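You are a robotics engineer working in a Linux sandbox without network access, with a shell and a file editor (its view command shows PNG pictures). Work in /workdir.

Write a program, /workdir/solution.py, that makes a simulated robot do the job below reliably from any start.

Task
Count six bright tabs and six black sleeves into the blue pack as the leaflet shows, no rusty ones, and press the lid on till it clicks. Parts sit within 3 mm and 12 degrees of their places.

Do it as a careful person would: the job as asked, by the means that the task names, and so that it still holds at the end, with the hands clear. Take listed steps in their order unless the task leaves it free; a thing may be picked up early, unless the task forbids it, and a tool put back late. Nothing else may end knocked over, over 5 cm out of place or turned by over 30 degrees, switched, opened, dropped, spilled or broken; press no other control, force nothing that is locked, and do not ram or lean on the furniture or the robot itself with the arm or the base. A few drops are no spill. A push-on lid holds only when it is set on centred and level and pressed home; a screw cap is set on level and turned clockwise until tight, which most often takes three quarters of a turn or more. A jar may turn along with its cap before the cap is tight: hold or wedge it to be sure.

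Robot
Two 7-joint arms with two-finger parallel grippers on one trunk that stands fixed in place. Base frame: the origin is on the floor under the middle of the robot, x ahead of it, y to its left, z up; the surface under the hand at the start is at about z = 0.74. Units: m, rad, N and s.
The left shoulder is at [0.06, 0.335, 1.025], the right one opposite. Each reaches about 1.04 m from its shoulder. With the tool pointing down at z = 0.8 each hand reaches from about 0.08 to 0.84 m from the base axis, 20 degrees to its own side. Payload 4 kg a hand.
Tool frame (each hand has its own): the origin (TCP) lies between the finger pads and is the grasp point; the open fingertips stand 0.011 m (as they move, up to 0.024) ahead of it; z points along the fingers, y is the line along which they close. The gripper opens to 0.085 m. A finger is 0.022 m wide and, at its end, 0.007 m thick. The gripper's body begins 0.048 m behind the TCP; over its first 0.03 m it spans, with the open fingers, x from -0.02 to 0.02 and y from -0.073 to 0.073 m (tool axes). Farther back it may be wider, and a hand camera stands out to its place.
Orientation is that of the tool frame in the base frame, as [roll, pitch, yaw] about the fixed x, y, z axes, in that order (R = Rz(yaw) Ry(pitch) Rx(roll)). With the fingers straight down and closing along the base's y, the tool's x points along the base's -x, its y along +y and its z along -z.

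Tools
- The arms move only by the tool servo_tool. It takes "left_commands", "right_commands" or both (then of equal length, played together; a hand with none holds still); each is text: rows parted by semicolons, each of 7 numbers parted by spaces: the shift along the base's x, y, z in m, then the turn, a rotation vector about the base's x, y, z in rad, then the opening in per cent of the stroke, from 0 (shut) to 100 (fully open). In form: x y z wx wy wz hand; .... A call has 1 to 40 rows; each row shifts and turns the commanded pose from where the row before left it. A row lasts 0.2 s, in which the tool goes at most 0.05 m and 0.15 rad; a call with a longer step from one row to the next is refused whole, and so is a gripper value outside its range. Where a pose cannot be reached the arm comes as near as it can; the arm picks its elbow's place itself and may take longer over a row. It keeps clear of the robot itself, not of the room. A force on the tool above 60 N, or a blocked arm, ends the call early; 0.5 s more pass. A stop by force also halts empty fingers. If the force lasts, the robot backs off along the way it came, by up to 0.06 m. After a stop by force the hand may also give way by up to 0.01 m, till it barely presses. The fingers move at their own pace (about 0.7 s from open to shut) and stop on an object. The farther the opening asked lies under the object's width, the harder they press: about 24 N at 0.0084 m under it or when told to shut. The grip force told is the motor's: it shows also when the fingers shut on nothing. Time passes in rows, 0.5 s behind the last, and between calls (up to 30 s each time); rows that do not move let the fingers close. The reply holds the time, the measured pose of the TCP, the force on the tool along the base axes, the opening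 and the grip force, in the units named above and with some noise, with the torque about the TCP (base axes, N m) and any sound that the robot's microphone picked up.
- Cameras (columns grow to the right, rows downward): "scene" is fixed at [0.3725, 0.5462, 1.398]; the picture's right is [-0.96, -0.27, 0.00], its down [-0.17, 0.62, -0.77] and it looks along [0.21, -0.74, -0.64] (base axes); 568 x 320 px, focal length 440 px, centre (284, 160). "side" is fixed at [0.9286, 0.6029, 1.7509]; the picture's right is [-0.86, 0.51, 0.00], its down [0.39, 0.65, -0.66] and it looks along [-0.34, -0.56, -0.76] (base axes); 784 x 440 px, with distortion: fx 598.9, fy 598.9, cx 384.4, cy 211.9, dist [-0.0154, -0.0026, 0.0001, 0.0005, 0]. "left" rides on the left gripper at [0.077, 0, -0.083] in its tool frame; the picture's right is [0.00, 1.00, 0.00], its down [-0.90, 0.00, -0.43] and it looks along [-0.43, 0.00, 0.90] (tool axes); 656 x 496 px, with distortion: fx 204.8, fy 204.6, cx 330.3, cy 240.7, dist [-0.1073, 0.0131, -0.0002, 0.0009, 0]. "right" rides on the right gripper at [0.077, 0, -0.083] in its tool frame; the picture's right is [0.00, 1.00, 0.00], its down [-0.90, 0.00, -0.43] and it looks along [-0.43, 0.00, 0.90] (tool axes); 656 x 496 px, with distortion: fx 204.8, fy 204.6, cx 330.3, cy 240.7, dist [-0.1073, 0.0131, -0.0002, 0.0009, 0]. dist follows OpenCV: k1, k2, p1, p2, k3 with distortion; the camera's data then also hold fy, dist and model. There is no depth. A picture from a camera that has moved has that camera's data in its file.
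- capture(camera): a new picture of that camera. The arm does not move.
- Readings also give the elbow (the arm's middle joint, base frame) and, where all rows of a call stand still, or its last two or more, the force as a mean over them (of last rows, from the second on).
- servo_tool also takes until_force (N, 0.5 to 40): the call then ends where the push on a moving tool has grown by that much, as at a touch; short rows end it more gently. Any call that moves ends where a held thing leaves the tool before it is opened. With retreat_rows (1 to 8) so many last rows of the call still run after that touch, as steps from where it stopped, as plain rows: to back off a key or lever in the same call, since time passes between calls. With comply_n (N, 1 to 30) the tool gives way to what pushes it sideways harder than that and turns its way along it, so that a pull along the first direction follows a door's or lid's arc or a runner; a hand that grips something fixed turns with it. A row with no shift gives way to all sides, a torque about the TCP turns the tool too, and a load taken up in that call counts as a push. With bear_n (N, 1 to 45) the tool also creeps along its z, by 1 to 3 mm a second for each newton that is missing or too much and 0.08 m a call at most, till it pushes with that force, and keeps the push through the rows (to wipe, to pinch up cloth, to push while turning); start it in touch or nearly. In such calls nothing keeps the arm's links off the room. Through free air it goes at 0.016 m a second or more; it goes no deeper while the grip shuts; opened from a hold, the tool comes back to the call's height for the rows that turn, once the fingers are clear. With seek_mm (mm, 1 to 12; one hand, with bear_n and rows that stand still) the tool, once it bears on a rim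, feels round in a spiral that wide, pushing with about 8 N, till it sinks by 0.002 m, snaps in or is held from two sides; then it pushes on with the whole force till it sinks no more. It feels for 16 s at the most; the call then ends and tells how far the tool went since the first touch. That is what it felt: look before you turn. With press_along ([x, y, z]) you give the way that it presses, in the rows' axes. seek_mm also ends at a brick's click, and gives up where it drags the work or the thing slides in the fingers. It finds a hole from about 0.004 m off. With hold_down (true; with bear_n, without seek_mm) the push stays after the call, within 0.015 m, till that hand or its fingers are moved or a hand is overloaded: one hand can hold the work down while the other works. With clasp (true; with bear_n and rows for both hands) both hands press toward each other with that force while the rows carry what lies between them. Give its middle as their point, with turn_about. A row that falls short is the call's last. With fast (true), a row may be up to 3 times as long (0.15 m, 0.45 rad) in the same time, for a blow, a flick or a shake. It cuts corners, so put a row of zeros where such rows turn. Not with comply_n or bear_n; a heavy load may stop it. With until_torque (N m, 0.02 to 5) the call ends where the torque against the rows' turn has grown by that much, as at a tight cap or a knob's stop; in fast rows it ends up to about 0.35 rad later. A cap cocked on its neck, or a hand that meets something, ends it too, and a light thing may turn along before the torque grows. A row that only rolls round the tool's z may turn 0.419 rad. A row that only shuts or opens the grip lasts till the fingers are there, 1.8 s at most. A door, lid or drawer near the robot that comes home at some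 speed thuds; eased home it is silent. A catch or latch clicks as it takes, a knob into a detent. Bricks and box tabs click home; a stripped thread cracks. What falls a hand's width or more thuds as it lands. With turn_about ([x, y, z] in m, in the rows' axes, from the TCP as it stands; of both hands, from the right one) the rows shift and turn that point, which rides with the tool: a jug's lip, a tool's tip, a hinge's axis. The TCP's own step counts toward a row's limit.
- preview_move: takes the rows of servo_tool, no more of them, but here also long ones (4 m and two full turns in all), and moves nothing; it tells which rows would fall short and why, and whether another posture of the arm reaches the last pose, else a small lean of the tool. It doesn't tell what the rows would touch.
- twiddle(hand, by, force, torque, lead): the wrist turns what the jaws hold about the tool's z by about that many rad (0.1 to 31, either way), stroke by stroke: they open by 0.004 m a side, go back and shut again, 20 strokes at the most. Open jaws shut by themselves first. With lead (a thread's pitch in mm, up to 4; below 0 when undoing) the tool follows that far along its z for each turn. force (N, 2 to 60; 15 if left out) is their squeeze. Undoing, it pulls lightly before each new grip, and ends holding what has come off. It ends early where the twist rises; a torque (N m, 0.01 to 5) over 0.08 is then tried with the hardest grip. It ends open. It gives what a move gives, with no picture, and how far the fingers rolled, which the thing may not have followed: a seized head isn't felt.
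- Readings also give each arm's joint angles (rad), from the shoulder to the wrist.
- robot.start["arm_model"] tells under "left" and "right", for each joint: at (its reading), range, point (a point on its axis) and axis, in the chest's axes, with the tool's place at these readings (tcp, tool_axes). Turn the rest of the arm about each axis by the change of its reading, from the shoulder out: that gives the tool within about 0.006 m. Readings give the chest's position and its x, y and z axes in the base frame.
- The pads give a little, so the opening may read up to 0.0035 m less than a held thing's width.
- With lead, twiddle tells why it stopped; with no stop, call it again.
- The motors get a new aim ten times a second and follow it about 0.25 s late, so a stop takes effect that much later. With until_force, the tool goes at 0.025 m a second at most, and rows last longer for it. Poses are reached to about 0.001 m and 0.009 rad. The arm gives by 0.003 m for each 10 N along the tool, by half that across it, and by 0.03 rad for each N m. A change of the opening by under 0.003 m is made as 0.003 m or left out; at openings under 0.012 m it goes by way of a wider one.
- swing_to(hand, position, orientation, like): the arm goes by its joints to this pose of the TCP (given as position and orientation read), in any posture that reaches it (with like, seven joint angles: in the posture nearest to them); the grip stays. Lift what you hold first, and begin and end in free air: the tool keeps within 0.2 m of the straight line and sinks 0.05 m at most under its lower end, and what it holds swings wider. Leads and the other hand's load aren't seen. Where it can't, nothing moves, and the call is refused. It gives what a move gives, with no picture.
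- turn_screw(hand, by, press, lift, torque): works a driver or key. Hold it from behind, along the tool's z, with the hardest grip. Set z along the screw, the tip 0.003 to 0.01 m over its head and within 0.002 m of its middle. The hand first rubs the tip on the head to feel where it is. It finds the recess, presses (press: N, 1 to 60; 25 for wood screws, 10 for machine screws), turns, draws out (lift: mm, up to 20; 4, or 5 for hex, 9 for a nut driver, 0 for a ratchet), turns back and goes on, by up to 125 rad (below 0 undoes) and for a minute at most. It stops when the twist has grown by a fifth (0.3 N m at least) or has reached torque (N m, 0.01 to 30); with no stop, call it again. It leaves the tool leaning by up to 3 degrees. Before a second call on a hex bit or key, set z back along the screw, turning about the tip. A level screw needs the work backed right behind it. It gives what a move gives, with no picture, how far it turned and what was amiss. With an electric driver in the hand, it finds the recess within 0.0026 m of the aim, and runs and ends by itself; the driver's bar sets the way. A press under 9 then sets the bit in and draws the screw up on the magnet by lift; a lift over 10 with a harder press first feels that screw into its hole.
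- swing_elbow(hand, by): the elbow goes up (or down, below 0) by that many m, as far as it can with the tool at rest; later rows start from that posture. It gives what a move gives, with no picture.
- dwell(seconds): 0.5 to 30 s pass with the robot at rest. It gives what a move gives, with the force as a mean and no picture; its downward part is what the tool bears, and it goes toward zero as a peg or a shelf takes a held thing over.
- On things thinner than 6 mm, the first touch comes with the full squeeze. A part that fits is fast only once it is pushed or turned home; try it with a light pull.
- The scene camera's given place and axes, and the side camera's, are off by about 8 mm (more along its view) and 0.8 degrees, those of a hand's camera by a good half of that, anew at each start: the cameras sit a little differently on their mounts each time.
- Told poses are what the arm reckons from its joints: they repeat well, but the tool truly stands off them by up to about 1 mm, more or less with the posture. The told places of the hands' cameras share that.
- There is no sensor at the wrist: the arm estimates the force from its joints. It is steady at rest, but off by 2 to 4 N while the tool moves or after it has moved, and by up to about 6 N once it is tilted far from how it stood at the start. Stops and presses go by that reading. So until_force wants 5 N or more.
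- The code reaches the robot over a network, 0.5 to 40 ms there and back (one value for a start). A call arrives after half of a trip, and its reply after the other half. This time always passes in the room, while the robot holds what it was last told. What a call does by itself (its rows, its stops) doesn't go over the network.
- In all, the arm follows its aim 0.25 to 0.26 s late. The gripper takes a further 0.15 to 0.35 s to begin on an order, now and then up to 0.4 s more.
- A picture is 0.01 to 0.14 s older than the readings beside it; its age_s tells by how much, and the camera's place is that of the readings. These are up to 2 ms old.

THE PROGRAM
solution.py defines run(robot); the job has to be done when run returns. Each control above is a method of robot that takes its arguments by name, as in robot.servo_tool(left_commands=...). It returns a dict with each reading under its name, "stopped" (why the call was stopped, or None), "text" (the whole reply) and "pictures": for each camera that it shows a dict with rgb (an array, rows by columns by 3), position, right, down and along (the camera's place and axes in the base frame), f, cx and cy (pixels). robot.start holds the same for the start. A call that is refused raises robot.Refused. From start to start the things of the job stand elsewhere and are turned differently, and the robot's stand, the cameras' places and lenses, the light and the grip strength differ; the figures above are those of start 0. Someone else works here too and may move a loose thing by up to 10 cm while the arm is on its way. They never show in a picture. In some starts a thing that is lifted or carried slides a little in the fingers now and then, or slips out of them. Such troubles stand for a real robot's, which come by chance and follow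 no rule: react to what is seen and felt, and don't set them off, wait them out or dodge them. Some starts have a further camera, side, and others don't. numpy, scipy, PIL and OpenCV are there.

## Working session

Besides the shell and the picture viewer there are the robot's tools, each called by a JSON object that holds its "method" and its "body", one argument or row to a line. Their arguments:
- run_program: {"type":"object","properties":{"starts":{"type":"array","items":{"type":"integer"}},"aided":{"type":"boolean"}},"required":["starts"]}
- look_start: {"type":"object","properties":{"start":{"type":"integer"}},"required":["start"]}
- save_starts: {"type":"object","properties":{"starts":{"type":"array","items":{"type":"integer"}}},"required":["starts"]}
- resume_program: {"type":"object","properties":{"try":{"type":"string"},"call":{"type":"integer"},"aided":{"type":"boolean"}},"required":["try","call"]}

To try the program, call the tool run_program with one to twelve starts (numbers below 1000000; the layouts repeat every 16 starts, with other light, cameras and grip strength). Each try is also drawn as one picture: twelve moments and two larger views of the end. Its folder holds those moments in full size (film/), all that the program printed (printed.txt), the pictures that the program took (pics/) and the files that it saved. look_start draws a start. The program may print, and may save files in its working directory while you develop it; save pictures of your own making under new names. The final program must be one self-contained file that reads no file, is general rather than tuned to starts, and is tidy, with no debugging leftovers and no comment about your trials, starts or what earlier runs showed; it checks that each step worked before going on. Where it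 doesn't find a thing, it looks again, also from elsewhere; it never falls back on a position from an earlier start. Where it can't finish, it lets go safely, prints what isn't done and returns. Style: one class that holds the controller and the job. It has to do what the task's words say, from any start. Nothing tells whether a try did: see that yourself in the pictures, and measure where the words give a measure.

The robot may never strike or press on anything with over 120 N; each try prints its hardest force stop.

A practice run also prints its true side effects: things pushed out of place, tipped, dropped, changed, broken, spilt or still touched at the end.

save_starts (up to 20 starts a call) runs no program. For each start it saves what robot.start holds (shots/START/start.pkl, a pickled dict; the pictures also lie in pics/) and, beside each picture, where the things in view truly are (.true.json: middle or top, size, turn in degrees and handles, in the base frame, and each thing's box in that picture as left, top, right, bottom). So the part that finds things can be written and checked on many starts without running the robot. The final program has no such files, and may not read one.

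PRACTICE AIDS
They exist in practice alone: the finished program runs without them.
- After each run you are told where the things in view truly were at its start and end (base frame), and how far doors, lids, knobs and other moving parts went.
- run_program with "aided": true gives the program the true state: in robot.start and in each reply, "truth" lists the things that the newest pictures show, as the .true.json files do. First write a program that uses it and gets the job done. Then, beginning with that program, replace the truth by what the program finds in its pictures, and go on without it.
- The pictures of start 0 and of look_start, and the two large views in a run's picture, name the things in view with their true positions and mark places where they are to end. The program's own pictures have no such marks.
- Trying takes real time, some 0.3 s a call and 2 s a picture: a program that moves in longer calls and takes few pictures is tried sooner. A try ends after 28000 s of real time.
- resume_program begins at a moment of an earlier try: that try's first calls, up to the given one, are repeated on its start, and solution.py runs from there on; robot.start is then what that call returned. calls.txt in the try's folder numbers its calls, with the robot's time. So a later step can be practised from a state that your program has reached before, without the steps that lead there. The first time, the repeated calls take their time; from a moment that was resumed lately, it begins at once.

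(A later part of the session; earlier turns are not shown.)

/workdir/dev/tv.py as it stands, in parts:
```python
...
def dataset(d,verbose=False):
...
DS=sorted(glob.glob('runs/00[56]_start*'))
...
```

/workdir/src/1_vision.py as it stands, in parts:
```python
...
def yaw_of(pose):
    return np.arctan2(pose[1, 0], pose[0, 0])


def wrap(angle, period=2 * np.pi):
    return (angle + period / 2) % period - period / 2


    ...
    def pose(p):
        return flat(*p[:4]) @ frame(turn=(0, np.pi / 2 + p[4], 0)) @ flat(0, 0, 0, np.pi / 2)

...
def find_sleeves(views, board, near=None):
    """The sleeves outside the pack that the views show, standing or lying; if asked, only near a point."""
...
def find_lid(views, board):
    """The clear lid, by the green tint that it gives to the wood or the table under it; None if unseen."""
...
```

```bash
cd /workdir && ls -la . dev src && cat src/1_vision.py
```

```text
.:
total 44
drwxr-xr-x  8 agent agent 4096 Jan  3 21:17 .
drwxr-xr-x 22 root  root  4096 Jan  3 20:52 ..
drwxr-xr-x  2 agent agent 4096 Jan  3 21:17 dev
drwxr-xr-x  2 agent agent 4096 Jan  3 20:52 pics
drwxr-xr-x 20 agent agent 4096 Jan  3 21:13 runs
drwxr-xr-x 18 agent agent 4096 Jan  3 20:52 shots
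-rw-r--r--  1 agent agent 4764 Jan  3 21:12 solution.py
drwxr-xr-x  2 agent agent 4096 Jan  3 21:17 src
drwxr-xr-x  3 agent agent 4096 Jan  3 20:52 start0

dev:
total 3944
drwxr-xr-x 2 agent agent    4096 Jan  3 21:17 .
drwxr-xr-x 8 agent agent    4096 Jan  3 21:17 ..
-rw-r--r-- 1 agent agent 2493461 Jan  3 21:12 a.png
-rw-r--r-- 1 agent agent 1432459 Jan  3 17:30 b.png
-rw-r--r-- 1 agent agent    3678 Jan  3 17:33 ba.pkl
-rw-r--r-- 1 agent agent    7174 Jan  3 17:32 ba.py
-rw-r--r-- 1 agent agent    1778 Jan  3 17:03 base.py
-rw-r--r-- 1 agent agent     943 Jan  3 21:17 cal_005_start0.cache
-rw-r--r-- 1 agent agent     943 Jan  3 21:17 cal_005_start11.cache
-rw-r--r-- 1 agent agent     943 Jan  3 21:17 cal_005_start9.cache
-rw-r--r-- 1 agent agent     943 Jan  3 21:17 cal_006_start17.cache
-rw-r--r-- 1 agent agent     943 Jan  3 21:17 cal_006_start18.cache
-rw-r--r-- 1 agent agent     943 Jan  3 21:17 cal_006_start19.cache
-rw-r--r-- 1 agent agent     943 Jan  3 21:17 cal_006_start20.cache
-rw-r--r-- 1 agent agent     943 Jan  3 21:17 cal_006_start21.cache
-rw-r--r-- 1 agent agent     943 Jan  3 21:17 cal_006_start23.cache
-rw-r--r-- 1 agent agent     943 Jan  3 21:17 cal_006_start24.cache
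-rw-r--r-- 1 agent agent     943 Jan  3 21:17 cal_006_start26.cache
-rw-r--r-- 1 agent agent     943 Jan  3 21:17 cal_006_start28.cache
-rw-r--r-- 1 agent agent     943 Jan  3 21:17 cal_006_start29.cache
-rw-r--r-- 1 agent agent     943 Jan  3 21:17 cal_006_start30.cache
-rw-r--r-- 1 agent agent     943 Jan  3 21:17 cal_006_start31.cache
-rw-r--r-- 1 agent agent    4764 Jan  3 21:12 collect.py
-rw-r--r-- 1 agent agent     806 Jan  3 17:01 geo.py
-rw-r--r-- 1 agent agent     712 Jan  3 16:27 show.py
-rw-r--r-- 1 agent agent     547 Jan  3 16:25 summ.py
-rw-r--r-- 1 agent agent    1979 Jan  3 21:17 tv.py

src:
total 32
drwxr-xr-x 2 agent agent  4096 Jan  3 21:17 .
drwxr-xr-x 8 agent agent  4096 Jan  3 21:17 ..
-rw-r--r-- 1 agent agent 21047 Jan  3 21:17 1_vision.py
"""Counts six bright tabs and six black sleeves into the blue pack and presses its lid on."""
from itertools import product
from types import SimpleNamespace

import cv2
import numpy as np
from scipy.optimize import least_squares
from scipy.spatial.transform import Rotation

# The board's frame: u runs along it to the robot's right, v away from the robot, z is the base's.
TABLE_Z, BOARD_Z, RACK_Z, DECK_Z, SEAT_Z = 0.740, 0.7487, 0.7596, 0.7616, 0.751
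BOARD_HALF, RACK_HALF, DECK_HALF = (0.27, 0.11), (0.0701, 0.0400), (0.07405, 0.02484)
RACKS = [(-0.185, -0.010), (0.185, -0.010)]
RACK_PLACES = [(u + du, v + dv) for u, v in RACKS
               for du, dv in [(d, -0.025) for d in (-0.054, -0.018, 0.018, 0.054)]
               + [(d, 0.025) for d in (-0.036, 0.0, 0.036)]]
PACK_V, SLOT_V, POCKET_V = -0.030, 0.0140, -0.0131
COLUMNS = [(i - 2.5) * 0.02355 for i in range(6)]
WALL_U, LEAFLET_V = 0.455, 0.155
TAB_HALF = np.array([0.005, 0.0005, 0.013])
SLEEVE_HALF = np.array([0.005, 0.004, 0.0105])
LID_HALF = np.array([0.0775, 0.0285, 0.016])

# The arms and hands.
SIDE = {"left": 1, "right": -1}
UPPER_ARM, FOREARM, HAND_LENGTH = 0.4208, 0.3144, 0.3095
UP = np.array([0.0, 0.0, 1.0])
CORNERS = np.array(list(product((-1.0, 1.0), repeat=3)))


def frame(position=(0, 0, 0), turn=(0, 0, 0)):
    """A 4 x 4 pose from a position and a rotation vector."""
    pose = np.eye(4)
    pose[:3, :3] = cv2.Rodrigues(np.asarray(turn, float))[0]
    pose[:3, 3] = position
    return pose


def flat(x, y, z=0.0, yaw=0.0):
    return frame((x, y, z), (0, 0, yaw))


def raised(pose, height):
    return frame(UP * height) @ pose


def inverse(pose):
    return np.linalg.inv(pose)


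def apply(pose, points):
    return np.asarray(points, float) @ pose[:3, :3].T + pose[:3, 3]


def turn_of(pose):
    return Rotation.from_matrix(pose[:3, :3]).as_rotvec()


def yaw_of(pose):
    return np.arctan2(pose[1, 0], pose[0, 0])


def wrap(angle, period=2 * np.pi):
    return (angle + period / 2) % period - period / 2


def unit(vectors):
    return vectors / np.maximum(np.linalg.norm(vectors, axis=-1, keepdims=True), 1e-12)


def within(points, centre, half, margin=0.0):
    """Which points lie over an axis-aligned rectangle."""
    return np.all(np.abs(np.asarray(points)[..., :2] - centre) < np.add(half, margin), axis=-1)


def grid(u_range, v_range, step, z=0.0):
    u, v = np.meshgrid(np.arange(*u_range, step), np.arange(*v_range, step))
    return np.stack([u, v, np.full_like(u, z)], axis=-1)


def floor_height(points):
    """The height of the table, board or rack under points given in the board's frame."""
    height = np.where(within(points, (0, 0), BOARD_HALF), BOARD_Z, TABLE_Z)
    for rack in RACKS:
        height = np.where(within(points, rack, RACK_HALF), RACK_Z, height)
    return height


def project(view, points):
    """The pixels at which a view shows points; far outside the picture for those out of sight."""
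    local = (points - view.pose[:3, 3]) @ view.pose[:3, :3]
    depth = np.maximum(local[..., 2], 1e-4)
    x, y = local[..., 0] / depth, local[..., 1] / depth
    k1, k2, p1, p2, k3 = view.dist
    r2 = x * x + y * y
    radial = 1 + r2 * (k1 + r2 * (k2 + r2 * k3))
    bent = np.stack([x * radial + 2 * p1 * x * y + p2 * (r2 + 2 * x * x),
                     y * radial + p1 * (r2 + 2 * y * y) + 2 * p2 * x * y], axis=-1)
    return np.where((r2 < view.field)[..., None], bent * view.focal + view.centre, -1e3)


def sample(image, pixels, interpolation=cv2.INTER_LINEAR):
    """An image's values at an array of pixels; 0 outside it."""
    rows = pixels.reshape(len(pixels), -1, 2).astype(np.float32)
    return cv2.remap(image, rows, None, interpolation).reshape(pixels.shape[:-1] + image.shape[2:])


def in_sight(view, pixels):
    return sample(view.free, pixels) > 0.99


def edge(start, end, count, dark_side):
    """Points on a straight edge, each with a neighbour along it and one on its darker side."""
    start, end = np.array(start, float), np.array(end, float)
    points = start + (np.arange(count)[:, None] + 0.5) / count * (end - start)
    return np.stack([points, points + 1e-4 * unit(end - start), points + 1e-4 * np.array(dark_side)], axis=1)


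def rectangle(centre, z, half, counts, bright=1):
    """Edge points round a level rectangle that is brighter (1) or darker (-1) than its surroundings."""
    (u, v), (a, b), inset = centre, half, 0.002
    sides = []
    for s in (-1, 1):
        sides.append(edge((u - a + inset, v + s * b, z), (u + a - inset, v + s * b, z), counts[0], (0, s * bright, 0)))
        sides.append(edge((u + s * a, v - b + inset, z), (u + s * a, v + b - inset, z), counts[1], (s * bright, 0, 0)))
    return np.concatenate(sides)


RACK_EDGES = np.concatenate([rectangle(rack, RACK_Z, RACK_HALF, (30, 18)) for rack in RACKS])
PACK_EDGES = np.concatenate(
    [rectangle((0, 0), DECK_Z, DECK_HALF, (36, 14))]
    + [rectangle((u, POCKET_V), DECK_Z - 0.0006, (0.0058, 0.00504), (2, 2), -1) for u in COLUMNS]
    + [rectangle((u, SLOT_V), DECK_Z - 0.0003, (0.006, 0.0013), (3, 0), -1) for u in COLUMNS])


def tip_depth(gap):
    """How far the fingertips stand ahead of the TCP at an opening."""
    return np.sqrt(0.05715 ** 2 - (gap / 2 - 0.0049) ** 2) - 0.0323


def finger_edges(gap):
    """The outline of the open finger pads as the hand's camera sees it, in the tool's frame."""
    x, y, z, thick = 0.0095, gap / 2 - 0.0006, tip_depth(gap) - 0.0009, 0.0081
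    return np.concatenate([part for s in (-1, 1) for part in (
        edge((x, s * (y + 0.001), z), (x, s * (y + thick - 0.001), z), 6, (0, 0, -1)),
        edge((x, s * (y + thick), z - 0.001), (x, s * (y + thick), z - 0.007), 3, (0, -s, 0)),
        edge((x - 0.002, s * y, z), (0.002 - x, s * y, z), 8, (0, s, 0)),
        edge((-x, s * y, z - 0.002), (-x, s * y, z - 0.025), 8, (0, s, 0)))])


def silhouette(view, vertices, count):
    """Weights that turn a convex body's vertices into edge points on its outline in a view."""
    pixels = project(view, vertices)
    if pixels.min() < -500:
        return np.zeros((0, 3, len(vertices)))
    hull = cv2.convexHull(pixels.astype(np.float32), returnPoints=False)[:, 0]
    first, second = np.eye(len(vertices))[hull], np.eye(len(vertices))[np.roll(hull, -1)]
    lengths = np.linalg.norm((second - first) @ pixels, axis=1)
    along = np.interp((np.arange(count) + 0.5) / count * lengths.sum(),
                      np.r_[0, np.cumsum(lengths)], np.arange(len(hull) + 1))
    side = along.astype(int)
    step = second[side] - first[side]
    points = first[side] + (along - side)[:, None] * step
    return np.stack([points, points + 0.01 * step, 0.99 * points + 0.01 / len(vertices)], axis=1)


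def edge_pixels(view, edges):
    """Where a view shows edge points: their pixels, tangents, and normals toward the darker side."""
    point, ahead, dark = np.moveaxis(project(view, edges), -2, 0)
    tangent = unit(ahead - point)
    normal = tangent[..., ::-1] * (-1, 1)
    return point, tangent, normal * np.sign(np.sum(normal * (dark - point), axis=-1, keepdims=True))


def find_edges(view, image, edges, reach):
    """The step to dark nearest each edge point within reach pixels: its pixel, normal and contrast."""
    point, tangent, normal = edge_pixels(view, edges)
    offsets = np.arange(-reach - 1.5, reach + 1.51, 0.25)
    line = point[:, None] + offsets[:, None] * normal[:, None]
    profile = np.mean([sample(image, line + s * tangent[:, None], cv2.INTER_CUBIC) for s in (-1, 0, 1)], axis=0)
    drop, offsets = profile[:, :-6] - profile[:, 6:], offsets[4:-4]
    before, here, after = drop[:, :-2], drop[:, 1:-1], drop[:, 2:]
    peaks = np.where((here >= before) & (here >= after), np.maximum(here, 0), 0)
    best = np.arange(len(point)), np.argmax(peaks * np.exp(-0.8 * (offsets / reach) ** 2), axis=1)
    curve = np.minimum(before[best] - 2 * here[best] + after[best], -1e-6)
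    offset = offsets[best[1]] + 0.125 * np.clip((before[best] - after[best]) / curve, -1, 1)
    found = point + offset[:, None] * normal
    return found, normal, np.where(in_sight(view, point) & in_sight(view, found), peaks[best], np.nan)


def fit(views, model, guess, spread, reaches=(4, 2, 1.5), outline=0, channel="grey", sharp=25.0):
    """Fits a model to the edges in some views; gives its parameters and the share of edges that agree.

    The model maps parameters to edge points or, with outline (a number of points), to the vertices of a
    dark convex body. The parameters are expected within about spread of the guess.
    """
    guess, spread = np.array(guess, float), np.array(spread, float)
    values, agreement = guess.copy(), 0.0
    for reach in reaches:
        matches = []
        for view in views:
            shape = model(values)
            weights = silhouette(view, shape, outline) if outline else None
            edges = weights @ shape if outline else shape
            if len(edges):
                found, normal, contrast = find_edges(view, getattr(view, channel), edges, reach)
                matches.append((view, weights, found, normal, contrast))
        strength = np.concatenate([np.minimum(match[4] / sharp, 1) for match in matches] + [[]])
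        seen = ~np.isnan(strength)
        if seen.sum() < 2 * len(values):
            return values, 0.0

        def misses(trial):
            body = model(trial)
            return np.concatenate([
                np.sum((project(view, weights[:, 0] @ body if outline else body[:, 0]) - found) * normal, axis=1)
                for view, weights, found, normal, _ in matches])[seen]

        miss = misses(values)
        slope = np.stack([(misses(values + 1e-3 * step) - miss) / 1e-3 for step in np.diag(spread)], axis=1)
        change = np.zeros(len(values))
        for _ in range(6):
            weight = strength[seen] ** 2 / (1 + ((miss + slope @ change) / (0.4 * reach)) ** 2) ** 2 / 0.25
            change = -np.linalg.solve(slope.T * weight @ slope + np.eye(len(values)),
                                      slope.T @ (weight * miss) + (values - guess) / spread)
        values = values + change * spread
        agreement = np.mean(strength[seen] * (np.abs(miss + slope @ change) < 0.6 * reach))
    return values, agreement


def make_view(picture):
    """A picture with its lens, its told pose and the channels that the searches use."""
    rgb = picture["rgb"].astype(np.float32)
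    pose = frame(picture["position"])
    pose[:3, :3] = Rotation.from_matrix(np.stack([picture[k] for k in ("right", "down", "along")], axis=1)).as_matrix()
    red, green, blue = np.moveaxis(cv2.GaussianBlur(rgb, (0, 0), 0.8) + 8, -1, 0)
    return SimpleNamespace(
        pose=pose, told=pose, focal=np.array([picture["f"], picture.get("fy", picture["f"])]),
        centre=np.array([picture["cx"], picture["cy"]]), dist=picture.get("dist", np.zeros(5)),
        field=0.45 * (rgb.shape[1] / picture["f"]) ** 2, free=np.pad(np.ones_like(red[6:-6, 6:-6]), 6),
        grey=rgb @ np.float32([0.3, 0.59, 0.11]), blueness=(blue - red) / (blue + red), redness=np.log(red / green))


def hide_fingers(view, mount, gap):
    """Marks the part of a hand camera's picture that its own gripper covers."""
    own = SimpleNamespace(**{**vars(view), "pose": mount})
    tip = tip_depth(gap)
    for s in (-1, 1):
        for middle, half in (((0, s * (gap / 2 + 0.004), tip - 0.02), (0.011, 0.0055, 0.0205)),
                             ((0, s * (gap / 2 + 0.011), tip - 0.023), (0.010, 0.0065, 0.017))):
            hull = cv2.convexHull(project(own, CORNERS * half + middle).round().astype(np.int32))
            cv2.fillConvexPoly(view.free, hull, 0)
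    view.free[int(project(own, np.array([0.02, 0, tip - 0.035]))[1]):] = 0


def spot_board(view):
    """The board's rough pose from the pattern of wood, racks and pack, and how well that matches."""
    step = 0.003
    plan = grid((-0.3, 0.301), (-0.135, 0.136), step)
    pattern = np.where(floor_height(plan) == BOARD_Z, -0.3, 0.0)
    pattern[within(plan, (0, PACK_V), DECK_HALF)] = 0.5
    area = grid((-0.75, 0.75), (-0.42, 0.42), step, (BOARD_Z + RACK_Z) / 2)
    best = 0.0, None
    for yaw in np.radians(np.arange(-126, -53, 1.5)):
        points = apply(flat(0.62, 0, 0, yaw), area)
        colour = sample(view.blueness * view.free * (view.grey > 35), project(view, points))
        match = cv2.matchTemplate(colour, pattern.astype(np.float32), cv2.TM_CCOEFF_NORMED)
        _, score, _, (column, row) = cv2.minMaxLoc(match)
        if score > best[0]:
            best = score, flat(*points[row + len(plan) // 2, column + plan.shape[1] // 2, :2], 0, yaw)
    return best


def calibrate(views, mount, gap, board):
    """Finds how a hand camera truly sits, from its views of the board and of its own open fingers.

    Gives the correction of the told camera pose and the board's pose, or None if the views don't agree.
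    """
    fingers = apply(inverse(mount), finger_edges(gap))
    own = [SimpleNamespace(**{**vars(view), "pose": np.eye(4)}) for view in views]
    shifts = np.array(list(product(np.arange(-0.018, 0.0181, 0.0015), repeat=3)))
    point, _, normal = edge_pixels(own[0], fingers + shifts[:, None, None])
    steady = cv2.GaussianBlur(np.mean([view.grey for view in views], axis=0), (0, 0), 1.5)
    shift = shifts[np.argmax(np.sum(sample(steady, point - 2 * normal) - sample(steady, point + 2 * normal), axis=1))]
    shift, agreement = fit(own, lambda p: fingers + p, shift, [0.005] * 3)
    tips = fingers[:, 0].mean(axis=0)

    model = np.concatenate([RACK_EDGES, PACK_EDGES + (0, PACK_V, 0)])
    sightings = []
    for view in views:
        view.pose = view.told @ frame(-shift)
        values, share = fit([view], lambda p: apply(board @ tilted(p), model), np.zeros(6),
                            [0.01, 0.01, 0.002, 0.01, 0.01, 0.03], (14, 10, 6, 3, 2, 1.5))
        if share > 0.4:
            sightings.append((view.told, inverse(board @ tilted(values)) @ view.pose))
    if agreement < 0.5 or len(sightings) < 3:
        return None

    def misfit(p):
        correction = frame(p[:3], p[3:6])
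        terms = [(apply(inverse(correction), tips) - tips - shift) / (0.0001, 0.0001, 0.0004), p[3:6] / 0.01]
        for told, seen in sightings:
            error = inverse(told @ correction) @ board @ flat(p[6], p[7], 0, p[8]) @ seen
            terms += [(apply(error, tips * 1.5) - tips * 1.5) / 0.0004, turn_of(error) / 0.0015]
        return np.concatenate(terms)

    p = least_squares(misfit, np.r_[-shift, np.zeros(6)], x_scale=0.001, loss="soft_l1", f_scale=1.5).x
    if np.median(np.abs(misfit(p))) > 1.5:
        return None
    return frame(p[:3], p[3:6]), board @ flat(p[6], p[7], 0, p[8])


def tilted(p):
    """A small shift and turn about a point at the height of the racks."""
    return frame(p[:3] + UP * RACK_Z, p[3:6]) @ frame(-UP * RACK_Z)


def oval_tube(radius, squash):
    """The vertices of a sleeve along z; squash is the oval's ellipticity as a vector of twice its angle."""
    angles = np.linspace(0, 2 * np.pi, 24, endpoint=False)
    ring = np.stack([np.cos(angles), np.sin(angles)], axis=1)
    ring = ring @ [[radius + squash[0], squash[1]], [squash[1], radius - squash[0]]]
    return np.concatenate([np.c_[ring, np.full(len(ring), s * SLEEVE_HALF[2])] for s in (-1, 1)])


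def fit_standing(views, foot, reaches=(5, 3, 2, 1.5)):
    p, share = fit(views, lambda p: oval_tube(p[3], p[4:]) + p[:3], np.r_[foot + UP * SLEEVE_HALF[2], 0.0045, 0, 0],
                   [0.005, 0.005, 0.0005, 0.0002, 0.0005, 0.0005], reaches, outline=40)
    return SimpleNamespace(pose=flat(*p[:3], np.arctan2(p[5], p[4]) / 2), half=SLEEVE_HALF, standing=True,
                           share=share, ovality=np.hypot(*p[4:]))


def fit_lying(views, foot, heading):
    def pose(p):
        return flat(*p[:4]) @ frame(turn=(0, np.pi / 2 + p[4], 0)) @ flat(0, 0, 0, np.pi / 2)

    p, share = fit(views, lambda p: apply(pose(p), oval_tube(0.0045, (p[5], 0))),
                   np.r_[foot + UP * 0.0043, heading, 0, 0.0003], [0.005, 0.005, 0.001, 0.5, 0.05, 0.0003],
                   (6, 5, 3, 2, 1.5), outline=40)
    return SimpleNamespace(pose=pose(p), half=SLEEVE_HALF, standing=False, share=share)


def find_sleeves(views, board, near=None):
    """The sleeves outside the pack that the views show, standing or lying; if asked, only near a point."""
    plan = grid((-0.5, WALL_U - 0.01), (-0.36, 0.3), 0.0015)
    plan[..., 2] = floor_height(plan) + 0.004
    points = apply(board, plan)
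    seen, dark = np.zeros(plan.shape[:2]), np.zeros(plan.shape[:2])
    for view in views:
        around = cv2.morphologyEx(cv2.blur(view.grey, (3, 3)), cv2.MORPH_CLOSE, np.ones((41, 41), np.uint8))
        black = np.float32((view.grey < 0.42 * around) & (view.redness < 0.3) & (view.blueness < 0.25))
        pixels = project(view, points)
        visible = in_sight(view, pixels)
        seen += visible
        dark += visible * sample(black, pixels)
    mask = (dark > 0.7 * np.maximum(seen, 1)) & ~within(plan, (0, PACK_V), DECK_HALF, 0.006)
    mask &= (plan[..., 1] < LEAFLET_V + 0.02) | (np.abs(plan[..., 0]) > 0.24)
    if near is not None:
        mask &= within(points, near[:2], (0.035, 0.035))
    depth = cv2.distanceTransform(mask.astype(np.uint8), cv2.DIST_L2, 3)
    depth = cv2.GaussianBlur(depth * np.float32(dark / np.maximum(seen, 1)) ** 3, (0, 0), 1.5)
    sleeves = []
    for _ in range(30):
        peak = np.unravel_index(np.argmax(depth), depth.shape)
        if depth[peak] < 0.7:
            break
        foot = points[peak] - UP * 0.004
        best = [view for view in views if in_sight(view, project(view, foot[None]))[0]]
        best = sorted(best, key=lambda view: np.linalg.norm(view.pose[:3, 3] - foot))[:4]
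        sleeve = fit_standing(best, foot)
        if sleeve.share < 0.85:
            sleeve = max([sleeve] + [fit_lying(best, foot, heading) for heading in np.arange(4) * np.pi / 4],
                         key=lambda found: found.share)
        depth[np.linalg.norm(points[..., :2] - foot[:2], axis=-1) < 0.007] = 0
        if sleeve.share > 0.6 and all(distance(sleeve.pose, other.pose) > 0.007 for other in sleeves):
            sleeves.append(sleeve)
            depth[np.all(np.abs(apply(inverse(sleeve.pose), points)) < SLEEVE_HALF + 0.003, axis=-1)] = 0
    return sorted(sleeves, key=lambda found: -found.share)


def distance(pose, other):
    return np.linalg.norm(pose[:3, 3] - other[:3, 3])


def fit_lid(views, pose, spread, reaches=(8, 5, 3, 2, 2)):
    """Fits the lid's outline, inside which the picture is greener, starting from a pose."""
    p, share = fit(views, lambda p: apply(pose @ frame(p[:3], p[3:]), CORNERS * LID_HALF), np.zeros(6), spread,
                   reaches, outline=140, channel="redness", sharp=0.016)
    return SimpleNamespace(pose=pose @ frame(p[:3], p[3:]), half=LID_HALF, share=share)


def find_lid(views, board):
    """The clear lid, by the green tint that it gives to the wood or the table under it; None if unseen."""
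    step = 0.003
    plan = grid((-0.54, WALL_U), (-0.38, 0.28), step)
    plan[..., 2] = floor_height(plan)
    points = apply(board, plan)
    wood = (plan[..., 2] == BOARD_Z) & ~within(plan, (0, PACK_V), DECK_HALF, 0.013)
    table = (plan[..., 2] == TABLE_Z) & ((plan[..., 1] < LEAFLET_V + 0.01) | (np.abs(plan[..., 0]) > 0.22))
    total, count = np.zeros(plan.shape[:2], np.float32), np.zeros(plan.shape[:2], np.float32)
    for view in views:
        pixels = project(view, points)
        redness, visible = sample(cv2.blur(view.redness, (3, 3)), pixels), in_sight(view, pixels)
        weight = unit(view.pose[:3, 3] - points)[..., 2] ** 4
        for ground, full_tint in ((wood, 0.08), (table, 0.03)):
            ground = cv2.erode(ground.astype(np.uint8), np.ones((3, 3), np.uint8)).astype(bool) & visible
            if ground.sum() > 300:
                tint = np.clip((np.median(redness[ground]) - redness) / full_tint, -0.5, 1)
                total += ground * weight * tint
                count += ground * weight
    tint = total / (count + 0.05)
    patch = grid((-0.099, 0.1), (-0.099, 0.1), step)
    guesses = []
    for yaw in np.arange(0, np.pi, np.pi / 48):
        local = apply(flat(0, 0, 0, -yaw), patch)
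        inside = within(local, (0, 0), LID_HALF[:2], 0.002)
        rim = within(local, (0, 0), LID_HALF[:2], 0.017) & ~inside
        score = cv2.filter2D(tint, -1, np.float32(inside / inside.sum() - 0.7 * rim / rim.sum()))
        peak = np.unravel_index(np.argmax(score), score.shape)
        guesses.append((score[peak], board @ flat(*(plan[peak] + UP * LID_HALF[2]), yaw)))
    guesses.sort(key=lambda guess: -guess[0])
    lids = []
    for score, pose in guesses[:3]:
        if score > 0.25:
            best = sorted(views, key=lambda view: distance(view.pose @ frame((0, 0, 0.15)), pose))[:4]
            lids.append(fit_lid(best, pose, [0.01, 0.01, 0.002, 0.01, 0.01, 0.1]))
    return max([lid for lid in lids if lid.share > 0.35], key=lambda lid: lid.share, default=None)
```

```bash
cd /workdir && cat dev/tv.py dev/collect.py dev/show.py dev/summ.py
```

```text
import sys,glob,pickle,time
exec(open('src/1_vision.py').read())
np.set_printoptions(precision=1,suppress=True,linewidth=200)
def raw(f):
    o=pickle.load(open(f,'rb')); h=list(o['pictures'])[0]; v=make_view(o['pictures'][h]); s=o['state']
    T=frame(s[h+'_position']); T[:3,:3]=Rotation.from_euler('xyz',s[h+'_orientation']).as_matrix()
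    v.tool=T; v.gap=s[h+'_finger_gap']; v.hand=h; v.truth=o.get('truth'); v.name=f.split('/')[-1][:-4]; v.rgb=o['pictures'][h]['rgb']
    return v
def dataset(d,verbose=False):
    V={v.name:v for v in map(raw,sorted(glob.glob(d+'/*.pkl')))}
    cf='dev/cal_'+d.split('/')[-1]+'.cache'
    if verbose or not glob.glob(cf):
        st=pickle.load(open('shots/%d/start.pkl'%(int(d.split('start')[1])%16),'rb'))
        t=time.time(); sp=[spot_board(make_view(st['pictures'][c])) for c in ('right','left','scene')]; t1=time.time()-t
        board=max(sp[:2],key=lambda s:s[0])[1]; cal={}
        pk=[t for v in V.values() for t in v.truth if t['name']=='blue pack'][0]
        out=f'{d[-7:]} {[round(s[0],2) for s in sp]} {(apply(board,[0,PACK_V,0])-pk["centre"])[:2]*1000}'
        for h in ('right','left'):
            vs=[v for v in V.values() if v.hand==h and v.name[:3] in('sur','cal') and v.gap>.08]
            ms=[inverse(v.tool)@v.told for v in vs]; mount=frame(np.mean([m[:3,3] for m in ms],0),np.mean([turn_of(m) for m in ms],0))
            t=time.time(); corr,board=calibrate(vs,mount,vs[0].gap,board); cal[h]=(mount,corr)
            out+=f' | {corr[:3,3]*1000}{turn_of(corr)*1000} pack {(apply(board,[0,PACK_V,0])-pk["centre"])[:2]*1000} {np.degrees(yaw_of(board)):.2f}'
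        print(out,round(t1,1),round(time.time()-t,1))
        pickle.dump((cal,board),open(cf,'wb'))
    cal,board=pickle.load(open(cf,'rb'))
    for v in V.values():
        m,c=cal[v.hand]; v.pose=v.told@c; hide_fingers(v,m@c,v.gap)
    return V,board
DS=sorted(glob.glob('runs/00[56]_start*'))
if __name__=='__main__':
    for d in DS: dataset(d,True)
import numpy as np, cv2, pickle, json, os, time
from scipy.spatial.transform import Rotation as Rot
DOWN=np.diag([-1.0,1.0,-1.0])
def down(yaw=0.0,pitch=0.0):
    return Rot.from_euler('z',yaw).as_matrix()@Rot.from_euler('y',pitch).as_matrix()@DOWN
class Ctl:
    def __init__(s,robot):
        s.r=robot; s.last=robot.start; s.n=0
        s.grip={'left':100,'right':100}
    def pos(s,h): return np.array(s.last[h+'_position'])
    def rot(s,h): return Rot.from_euler('xyz',s.last[h+'_orientation']).as_matrix()
    def move(s,h,p=None,R=None,grip=None,step=0.04,tail=0,**kw):
        if grip is not None: s.grip[h]=grip
        d=np.zeros(3) if p is None else np.array(p,float)-s.pos(h)
        w=np.zeros(3) if R is None else Rot.from_matrix(R@s.rot(h).T).as_rotvec()
        n=int(max(1,np.ceil(np.linalg.norm(d)/step),np.ceil(np.linalg.norm(w)/0.14)))
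        rows=[list(d/n)+list(w/n)+[s.grip[h]]]*n+[[0]*6+[s.grip[h]]]*tail
        for i in range(0,len(rows),40):
            t=';'.join(' '.join('%.6f'%v for v in r) for r in rows[i:i+40])
            s.last=s.r.servo_tool(**{h+'_commands':t},**kw)
            if s.last['stopped']: break
        s.err=None if p is None else np.round((s.pos(h)-p)*1000,1)
        s.rerr=None if R is None else np.round(Rot.from_matrix(s.rot(h)@R.T).as_rotvec()*1000,0)
        return s.last
    def shot(s,cam,name):
        o=s.r.capture(camera=cam)
        o['state']={k:v for k,v in s.last.items() if k not in('pictures','truth','text','arm_model')}
        pickle.dump(o,open(name+'.pkl','wb'))
        return o
    def P(s,h,tag=''):
        o=s.last; LOG(tag,o['time_s'],o[h+'_position'],getattr(s,'err',0),getattr(s,'rerr',0),'q',o[h+'_joint angles'],'el',o[h+'_elbow'],'F',o[h+'_force'],o[h+'_finger_gap'],o['stopped'] or '')
SH={'left':np.array([0.06,0.335,1.0247]),'right':np.array([0.06,-0.335,1.0247])}
SG={'left':1,'right':-1}
def reach(h,p,R): return np.linalg.norm(np.array(p)-0.3095*R[:,2]-SH[h])
def leaned(h,p,yaw,lim=0.715):
    d=np.array(p)-SH[h]; d[2]=0; d/=np.linalg.norm(d); ax=np.cross([0,0,-1],d)
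    for a in np.arange(0,0.9,0.05):
        R=Rot.from_rotvec(ax*a).as_matrix()@down(yaw)
        if reach(h,p,R)<lim: break
    return R
def run(robot):
    c=Ctl(robot); t0=time.time()
    T=robot.start['truth']
    def home(h):
        s=SG[h]
        c.last=robot.swing_to(hand=h,position=[0.40,s*0.27,1.0],orientation=list(Rot.from_matrix(down(s*1.57)).as_euler('xyz')),like=[s*0.2*1 if h=='left' else 0.2,0.15,0,1.86,0,1.13,1.4]); c.P(h,'home')
    home('right'); home('left')
    pk=[t for t in T if t['name']=='blue pack']
    if not pk:
        c.move('right',[0.6,-0.1,0.95],down(0)); T=c.shot('right','find')['truth']; pk=[t for t in T if t['name']=='blue pack']
    a=np.radians(pk[0]['yaw']); U=np.array([np.cos(a),np.sin(a),0]); V=np.array([-U[1],U[0],0]); O=np.array(pk[0]['centre'])*[1,1,0]+0.03*V
    B=lambda u,v,z: O+u*U+v*V+[0,0,z]
    y0=a+np.pi/2
    sl=[t for t in T if 'sleeve' in t['name']]; lid=[t for t in T if 'lid' in t['name']][0]
    cur={'left':1.57,'right':-1.57}
    def go(h,p,yaw,name=None,R=None,grip=None):
        while abs(yaw-cur[h])>2.5:
            cur[h]+=np.sign(yaw-cur[h])*2.0; q=c.pos(h); c.move(h,q,leaned(h,q,cur[h]))
        cur[h]=yaw
        c.move(h,p,leaned(h,p,yaw) if R is None else R,grip=grip,tail=2)
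        if name: c.P(h,name); c.shot(h,name)
    for h in ('right','left'):
        s=SG[h]
        for i,(u,v) in enumerate(((0.20,-0.03),(0.20,0.12),(0.0,0.12),(0.0,-0.03))):
            p=B(-s*u,v,0.90); go(h,p,y0+s*0.15,f'sur_{h}_{i}',grip=100)
        go(h,B(-s*0.03,0.0,0.82),y0+s*0.15,f'cal_{h}_0',grip=100)
        go(h,B(s*0.0,-0.03,0.82),y0+s*1.57,f'cal_{h}_1',grip=15)
        go(h,B(-s*0.03,-0.06,0.82),y0+s*3.14,f'cal_{h}_2',grip=50)
        go(h,B(-s*0.09,-0.03,0.82),y0+s*4.5,f'cal_{h}_3',grip=100)
        go(h,B(-s*0.185,-0.045,0.81),y0+s*1.57,f'rack_{h}',grip=15)
        for i,t in enumerate(sl):
            p=np.array(t['centre'])
            if (p[1]>0)!=(s>0): continue
            yaw=y0+s*0.6
            q=p+0.05*np.array([np.cos(yaw),np.sin(yaw),0]); q[2]=0.815
            go(h,q,yaw,f'sl_{i}_a',grip=100)
            yaw=s*((s*np.radians(t['yaw'])-0.2)%np.pi+0.2)
            q=p.copy(); q[2]=0.815
            if (p-O)@V<0.08 or abs(yaw)<1.8: go(h,q,yaw,f'sl_{i}_b',grip=25)
        p=np.array(lid['centre'])
        if (p[1]>0)==(s>0):
            ly=np.radians(lid['yaw']); ly=s*((s*ly-0.2)%np.pi+0.2)
            go(h,p*[1,1,0]+[0,0,0.86],y0+s*0.15,'lid_a',grip=100)
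            go(h,p*[1,1,0]+[0,0,0.83],ly,'lid_b',grip=100)
        go(h,c.pos(h)*[1,1,0]+[0,0,0.9],s*1.57)
        go(h,[0.40,s*0.27,1.0],s*1.57); c.P(h,'park')
    print(time.time()-t0)
def LOG(*a):
    print(*a,file=open('log.txt','a'))
import sys,pickle,cv2,numpy as np
def load(f):
    if f.endswith('.pkl'):
        o=pickle.load(open(f,'rb')); return list(o['pictures'].values())[0]['rgb'][:,:,::-1]
    return cv2.imread(f)
if __name__=='__main__':
    out=sys.argv[1]; sc=float(sys.argv[2]); crop=eval(sys.argv[3]); cols=int(sys.argv[4])
    ims=[]
    for f in sys.argv[5:]:
        im=load(f)
        if crop: im=im[crop[1]:crop[3],crop[0]:crop[2]]
        im=cv2.resize(im,None,fx=sc,fy=sc,interpolation=cv2.INTER_CUBIC)
        cv2.putText(im,f[-24:],(3,12),0,0.4,(0,255,255),1)
        ims.append(im)
    while len(ims)%cols: ims.append(ims[0]*0)
    cv2.imwrite(out,np.vstack([np.hstack(ims[i:i+cols]) for i in range(0,len(ims),cols)]))
import json,glob,pickle
for s in range(16):
    th={}
    for f in sorted(glob.glob(f'shots/{s}/pics/*.true.json')):
        for t in json.load(open(f))['things']:
            th[(t['name'],tuple(t['centre']))]=t
    d=pickle.load(open(f'shots/{s}/start.pkl','rb'))
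    print('==',s,list(d['pictures']),d['left_position'],d['right_position'],d['chest position'], {c:(p['rgb'].shape,p['f']) for c,p in d['pictures'].items()})
    for k in sorted(th):
        t=th[k]; print('   ',t['name'],t['centre'],t['size'],t['yaw'],t['tilt'],t['foot_top_z'])
```

```bash
cd /workdir && cat > dev/t_sl.py <<'EOF'
exec(open('dev/tv.py').read().split("if __name__")[0])
def alltruth(V,key):
    o={}
    for v in V.values():
        for t in v.truth:
            if key in t['name']: o[tuple(np.round(np.array(t['centre'])/0.004))]=t
    L=[]
    for t in o.values():
        if all(np.linalg.norm(np.subtract(t['centre'],q['centre']))>0.005 for q in L): L.append(t)
    return L
if __name__=='__main__':
  for d in DS:
    V,board=dataset(d); T=alltruth(V,'sleeve')
    vs=[v for v in V.values() if v.name.startswith('sur')]
    t=time.time(); S=find_sleeves(vs,board); t1=time.time()-t
    out=f'{d[-7:]} {len(T)} {len(S)} {t1:.1f}s'
    for s in S:
        t=min(T,key=lambda t:np.linalg.norm(s.pose[:3,3]-t['centre'])); e=(s.pose[:3,3]-t['centre'])*1000
        out+=f' [{np.linalg.norm(e):.1f} {"S" if s.standing else "L"}{"" if s.standing==(t["tilt"]<20) else "!"} {s.share:.2f}'+(f' {np.degrees(wrap(yaw_of(s.pose)-np.radians(t["yaw"]),np.pi)):.0f}]' if s.standing else ']')
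    t=time.time(); L=find_lid(vs,board); t1=time.time()-t; tl=alltruth(V,'lid')[0]
    out+=f'\n    lid {t1:.1f}s '+('None' if L is None else f'{(L.pose[:3,3]-tl["centre"])*1000} {np.degrees(wrap(yaw_of(L.pose)-np.radians(tl["yaw"]),np.pi)):.1f} {L.share:.2f}')
    print(out)
EOF
python3 dev/t_sl.py
```

```text
_start0 6 6 0.4s [1.1 S 1.00 8] [0.6 S 1.00 9] [0.8 S 1.00 -6] [1.1 S 0.99 3] [1.0 S 0.99 -8] [1.0 S 0.98 12]
    lid 0.4s [ 0.  -1.4 -1.3] 0.4 0.75
start11 6 6 0.5s [1.1 S 0.94 -18] [0.5 S 0.92 -14] [0.8 S 0.92 -14] [1.7 S 0.91 -11] [1.0 S 0.89 2] [2.4 L 0.82]
    lid 0.4s [15.8 34.1  8. ] -22.0 0.42
_start9 6 6 0.5s [0.7 S 0.99 -7] [0.4 S 0.99 13] [0.5 S 0.97 5] [0.6 L 0.97] [0.7 S 0.96 -14] [0.4 S 0.94 -8]
    lid 0.4s [ 3.2 -0.  -4.2] 0.1 0.69
start17 6 4 0.3s [0.7 S 0.99 3] [0.5 S 0.97 4] [0.8 S 0.96 -7] [0.6 S 0.96 -9]
    lid 0.4s [ 1.  -0.4 -1.8] -0.1 0.83
start18 6 5 0.4s [0.4 S 1.00 -12] [0.9 S 1.00 -12] [0.5 S 0.98 -8] [0.4 S 0.97 -0] [0.8 S 0.82 10]
    lid 0.4s [ 0.9 -0.  -2.6] -0.3 0.87
start19 6 6 0.8s [2.1 S 0.89 5] [0.7 S 0.79 -8] [2.1 S 0.79 8] [2.1 S 0.78 -15] [0.8 S 0.76 -33] [0.4 S 0.73 14]
    lid 0.4s [-0.4 -0.6 -1.5] -0.2 0.78
start20 6 6 0.5s [0.5 S 0.98 -0] [0.6 S 0.97 -5] [0.5 S 0.97 2] [0.3 S 0.95 2] [0.6 S 0.93 2] [1.0 L 0.76]
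    lid 0.4s [ 1.4 -0.6 -1.9] 0.0 0.79
start21 6 6 0.4s [0.4 S 1.00 9] [0.8 S 1.00 -9] [0.9 S 1.00 -13] [0.9 S 1.00 15] [0.8 S 0.97 8] [0.6 S 0.96 -4]
    lid 0.4s [ 2.2 -1.6 -6.6] -0.6 0.79
start23 6 6 0.6s [0.8 L 0.95] [0.9 S 0.91 17] [0.3 S 0.91 12] [1.0 S 0.90 -3] [0.3 S 0.88 -2] [0.6 S 0.81 16]
    lid 0.4s [ 1.   0.3 -1.5] 0.2 0.82
start24 6 6 0.4s [0.5 S 1.00 -6] [0.7 S 1.00 -17] [1.3 S 1.00 -14] [0.8 S 0.97 -12] [0.4 S 0.92 18] [0.6 S 0.87 -13]
    lid 0.4s [ 1.2 -2.3 -6.2] -0.2 0.82
start26 6 6 0.5s [1.1 S 0.97 1] [1.3 S 0.96 -12] [0.5 S 0.93 4] [0.4 S 0.91 5] [0.7 S 0.80 17] [0.7 S 0.79 13]
    lid 0.4s [-9.7  1.  -1.6] 0.3 0.36
start28 6 6 0.5s [0.7 S 0.98 -5] [0.9 S 0.93 5] [0.8 S 0.93 -6] [0.5 S 0.92 -8] [0.3 L 0.78] [1.4 L 0.75]
    lid 0.4s [-0.   0.5 -1.2] 0.6 0.64
start29 6 6 0.4s [0.9 S 0.97 19] [0.5 S 0.96 11] [1.3 S 0.92 -8] [1.1 S 0.91 -9] [0.7 S 0.91 -15] [0.3 S 0.88 17]
    lid 0.4s [ 1.6 -0.5 -2.3] -0.6 0.83
start30 6 4 0.7s [1.6 S 0.84 -15] [1.2 S 0.84 30] [0.6 S 0.71 10] [0.6 S 0.68 8]
    lid 0.4s [-0.4 -0.2 -2.1] -0.0 0.69
start31 6 6 0.5s [0.8 S 0.99 -3] [0.8 S 0.99 7] [0.5 S 0.99 2] [1.1 S 0.98 2] [0.6 S 0.95 -1] [1.2 L 0.81]
    lid 0.4s [ 0.6 -0.6 -1.7] 0.2 0.81
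```

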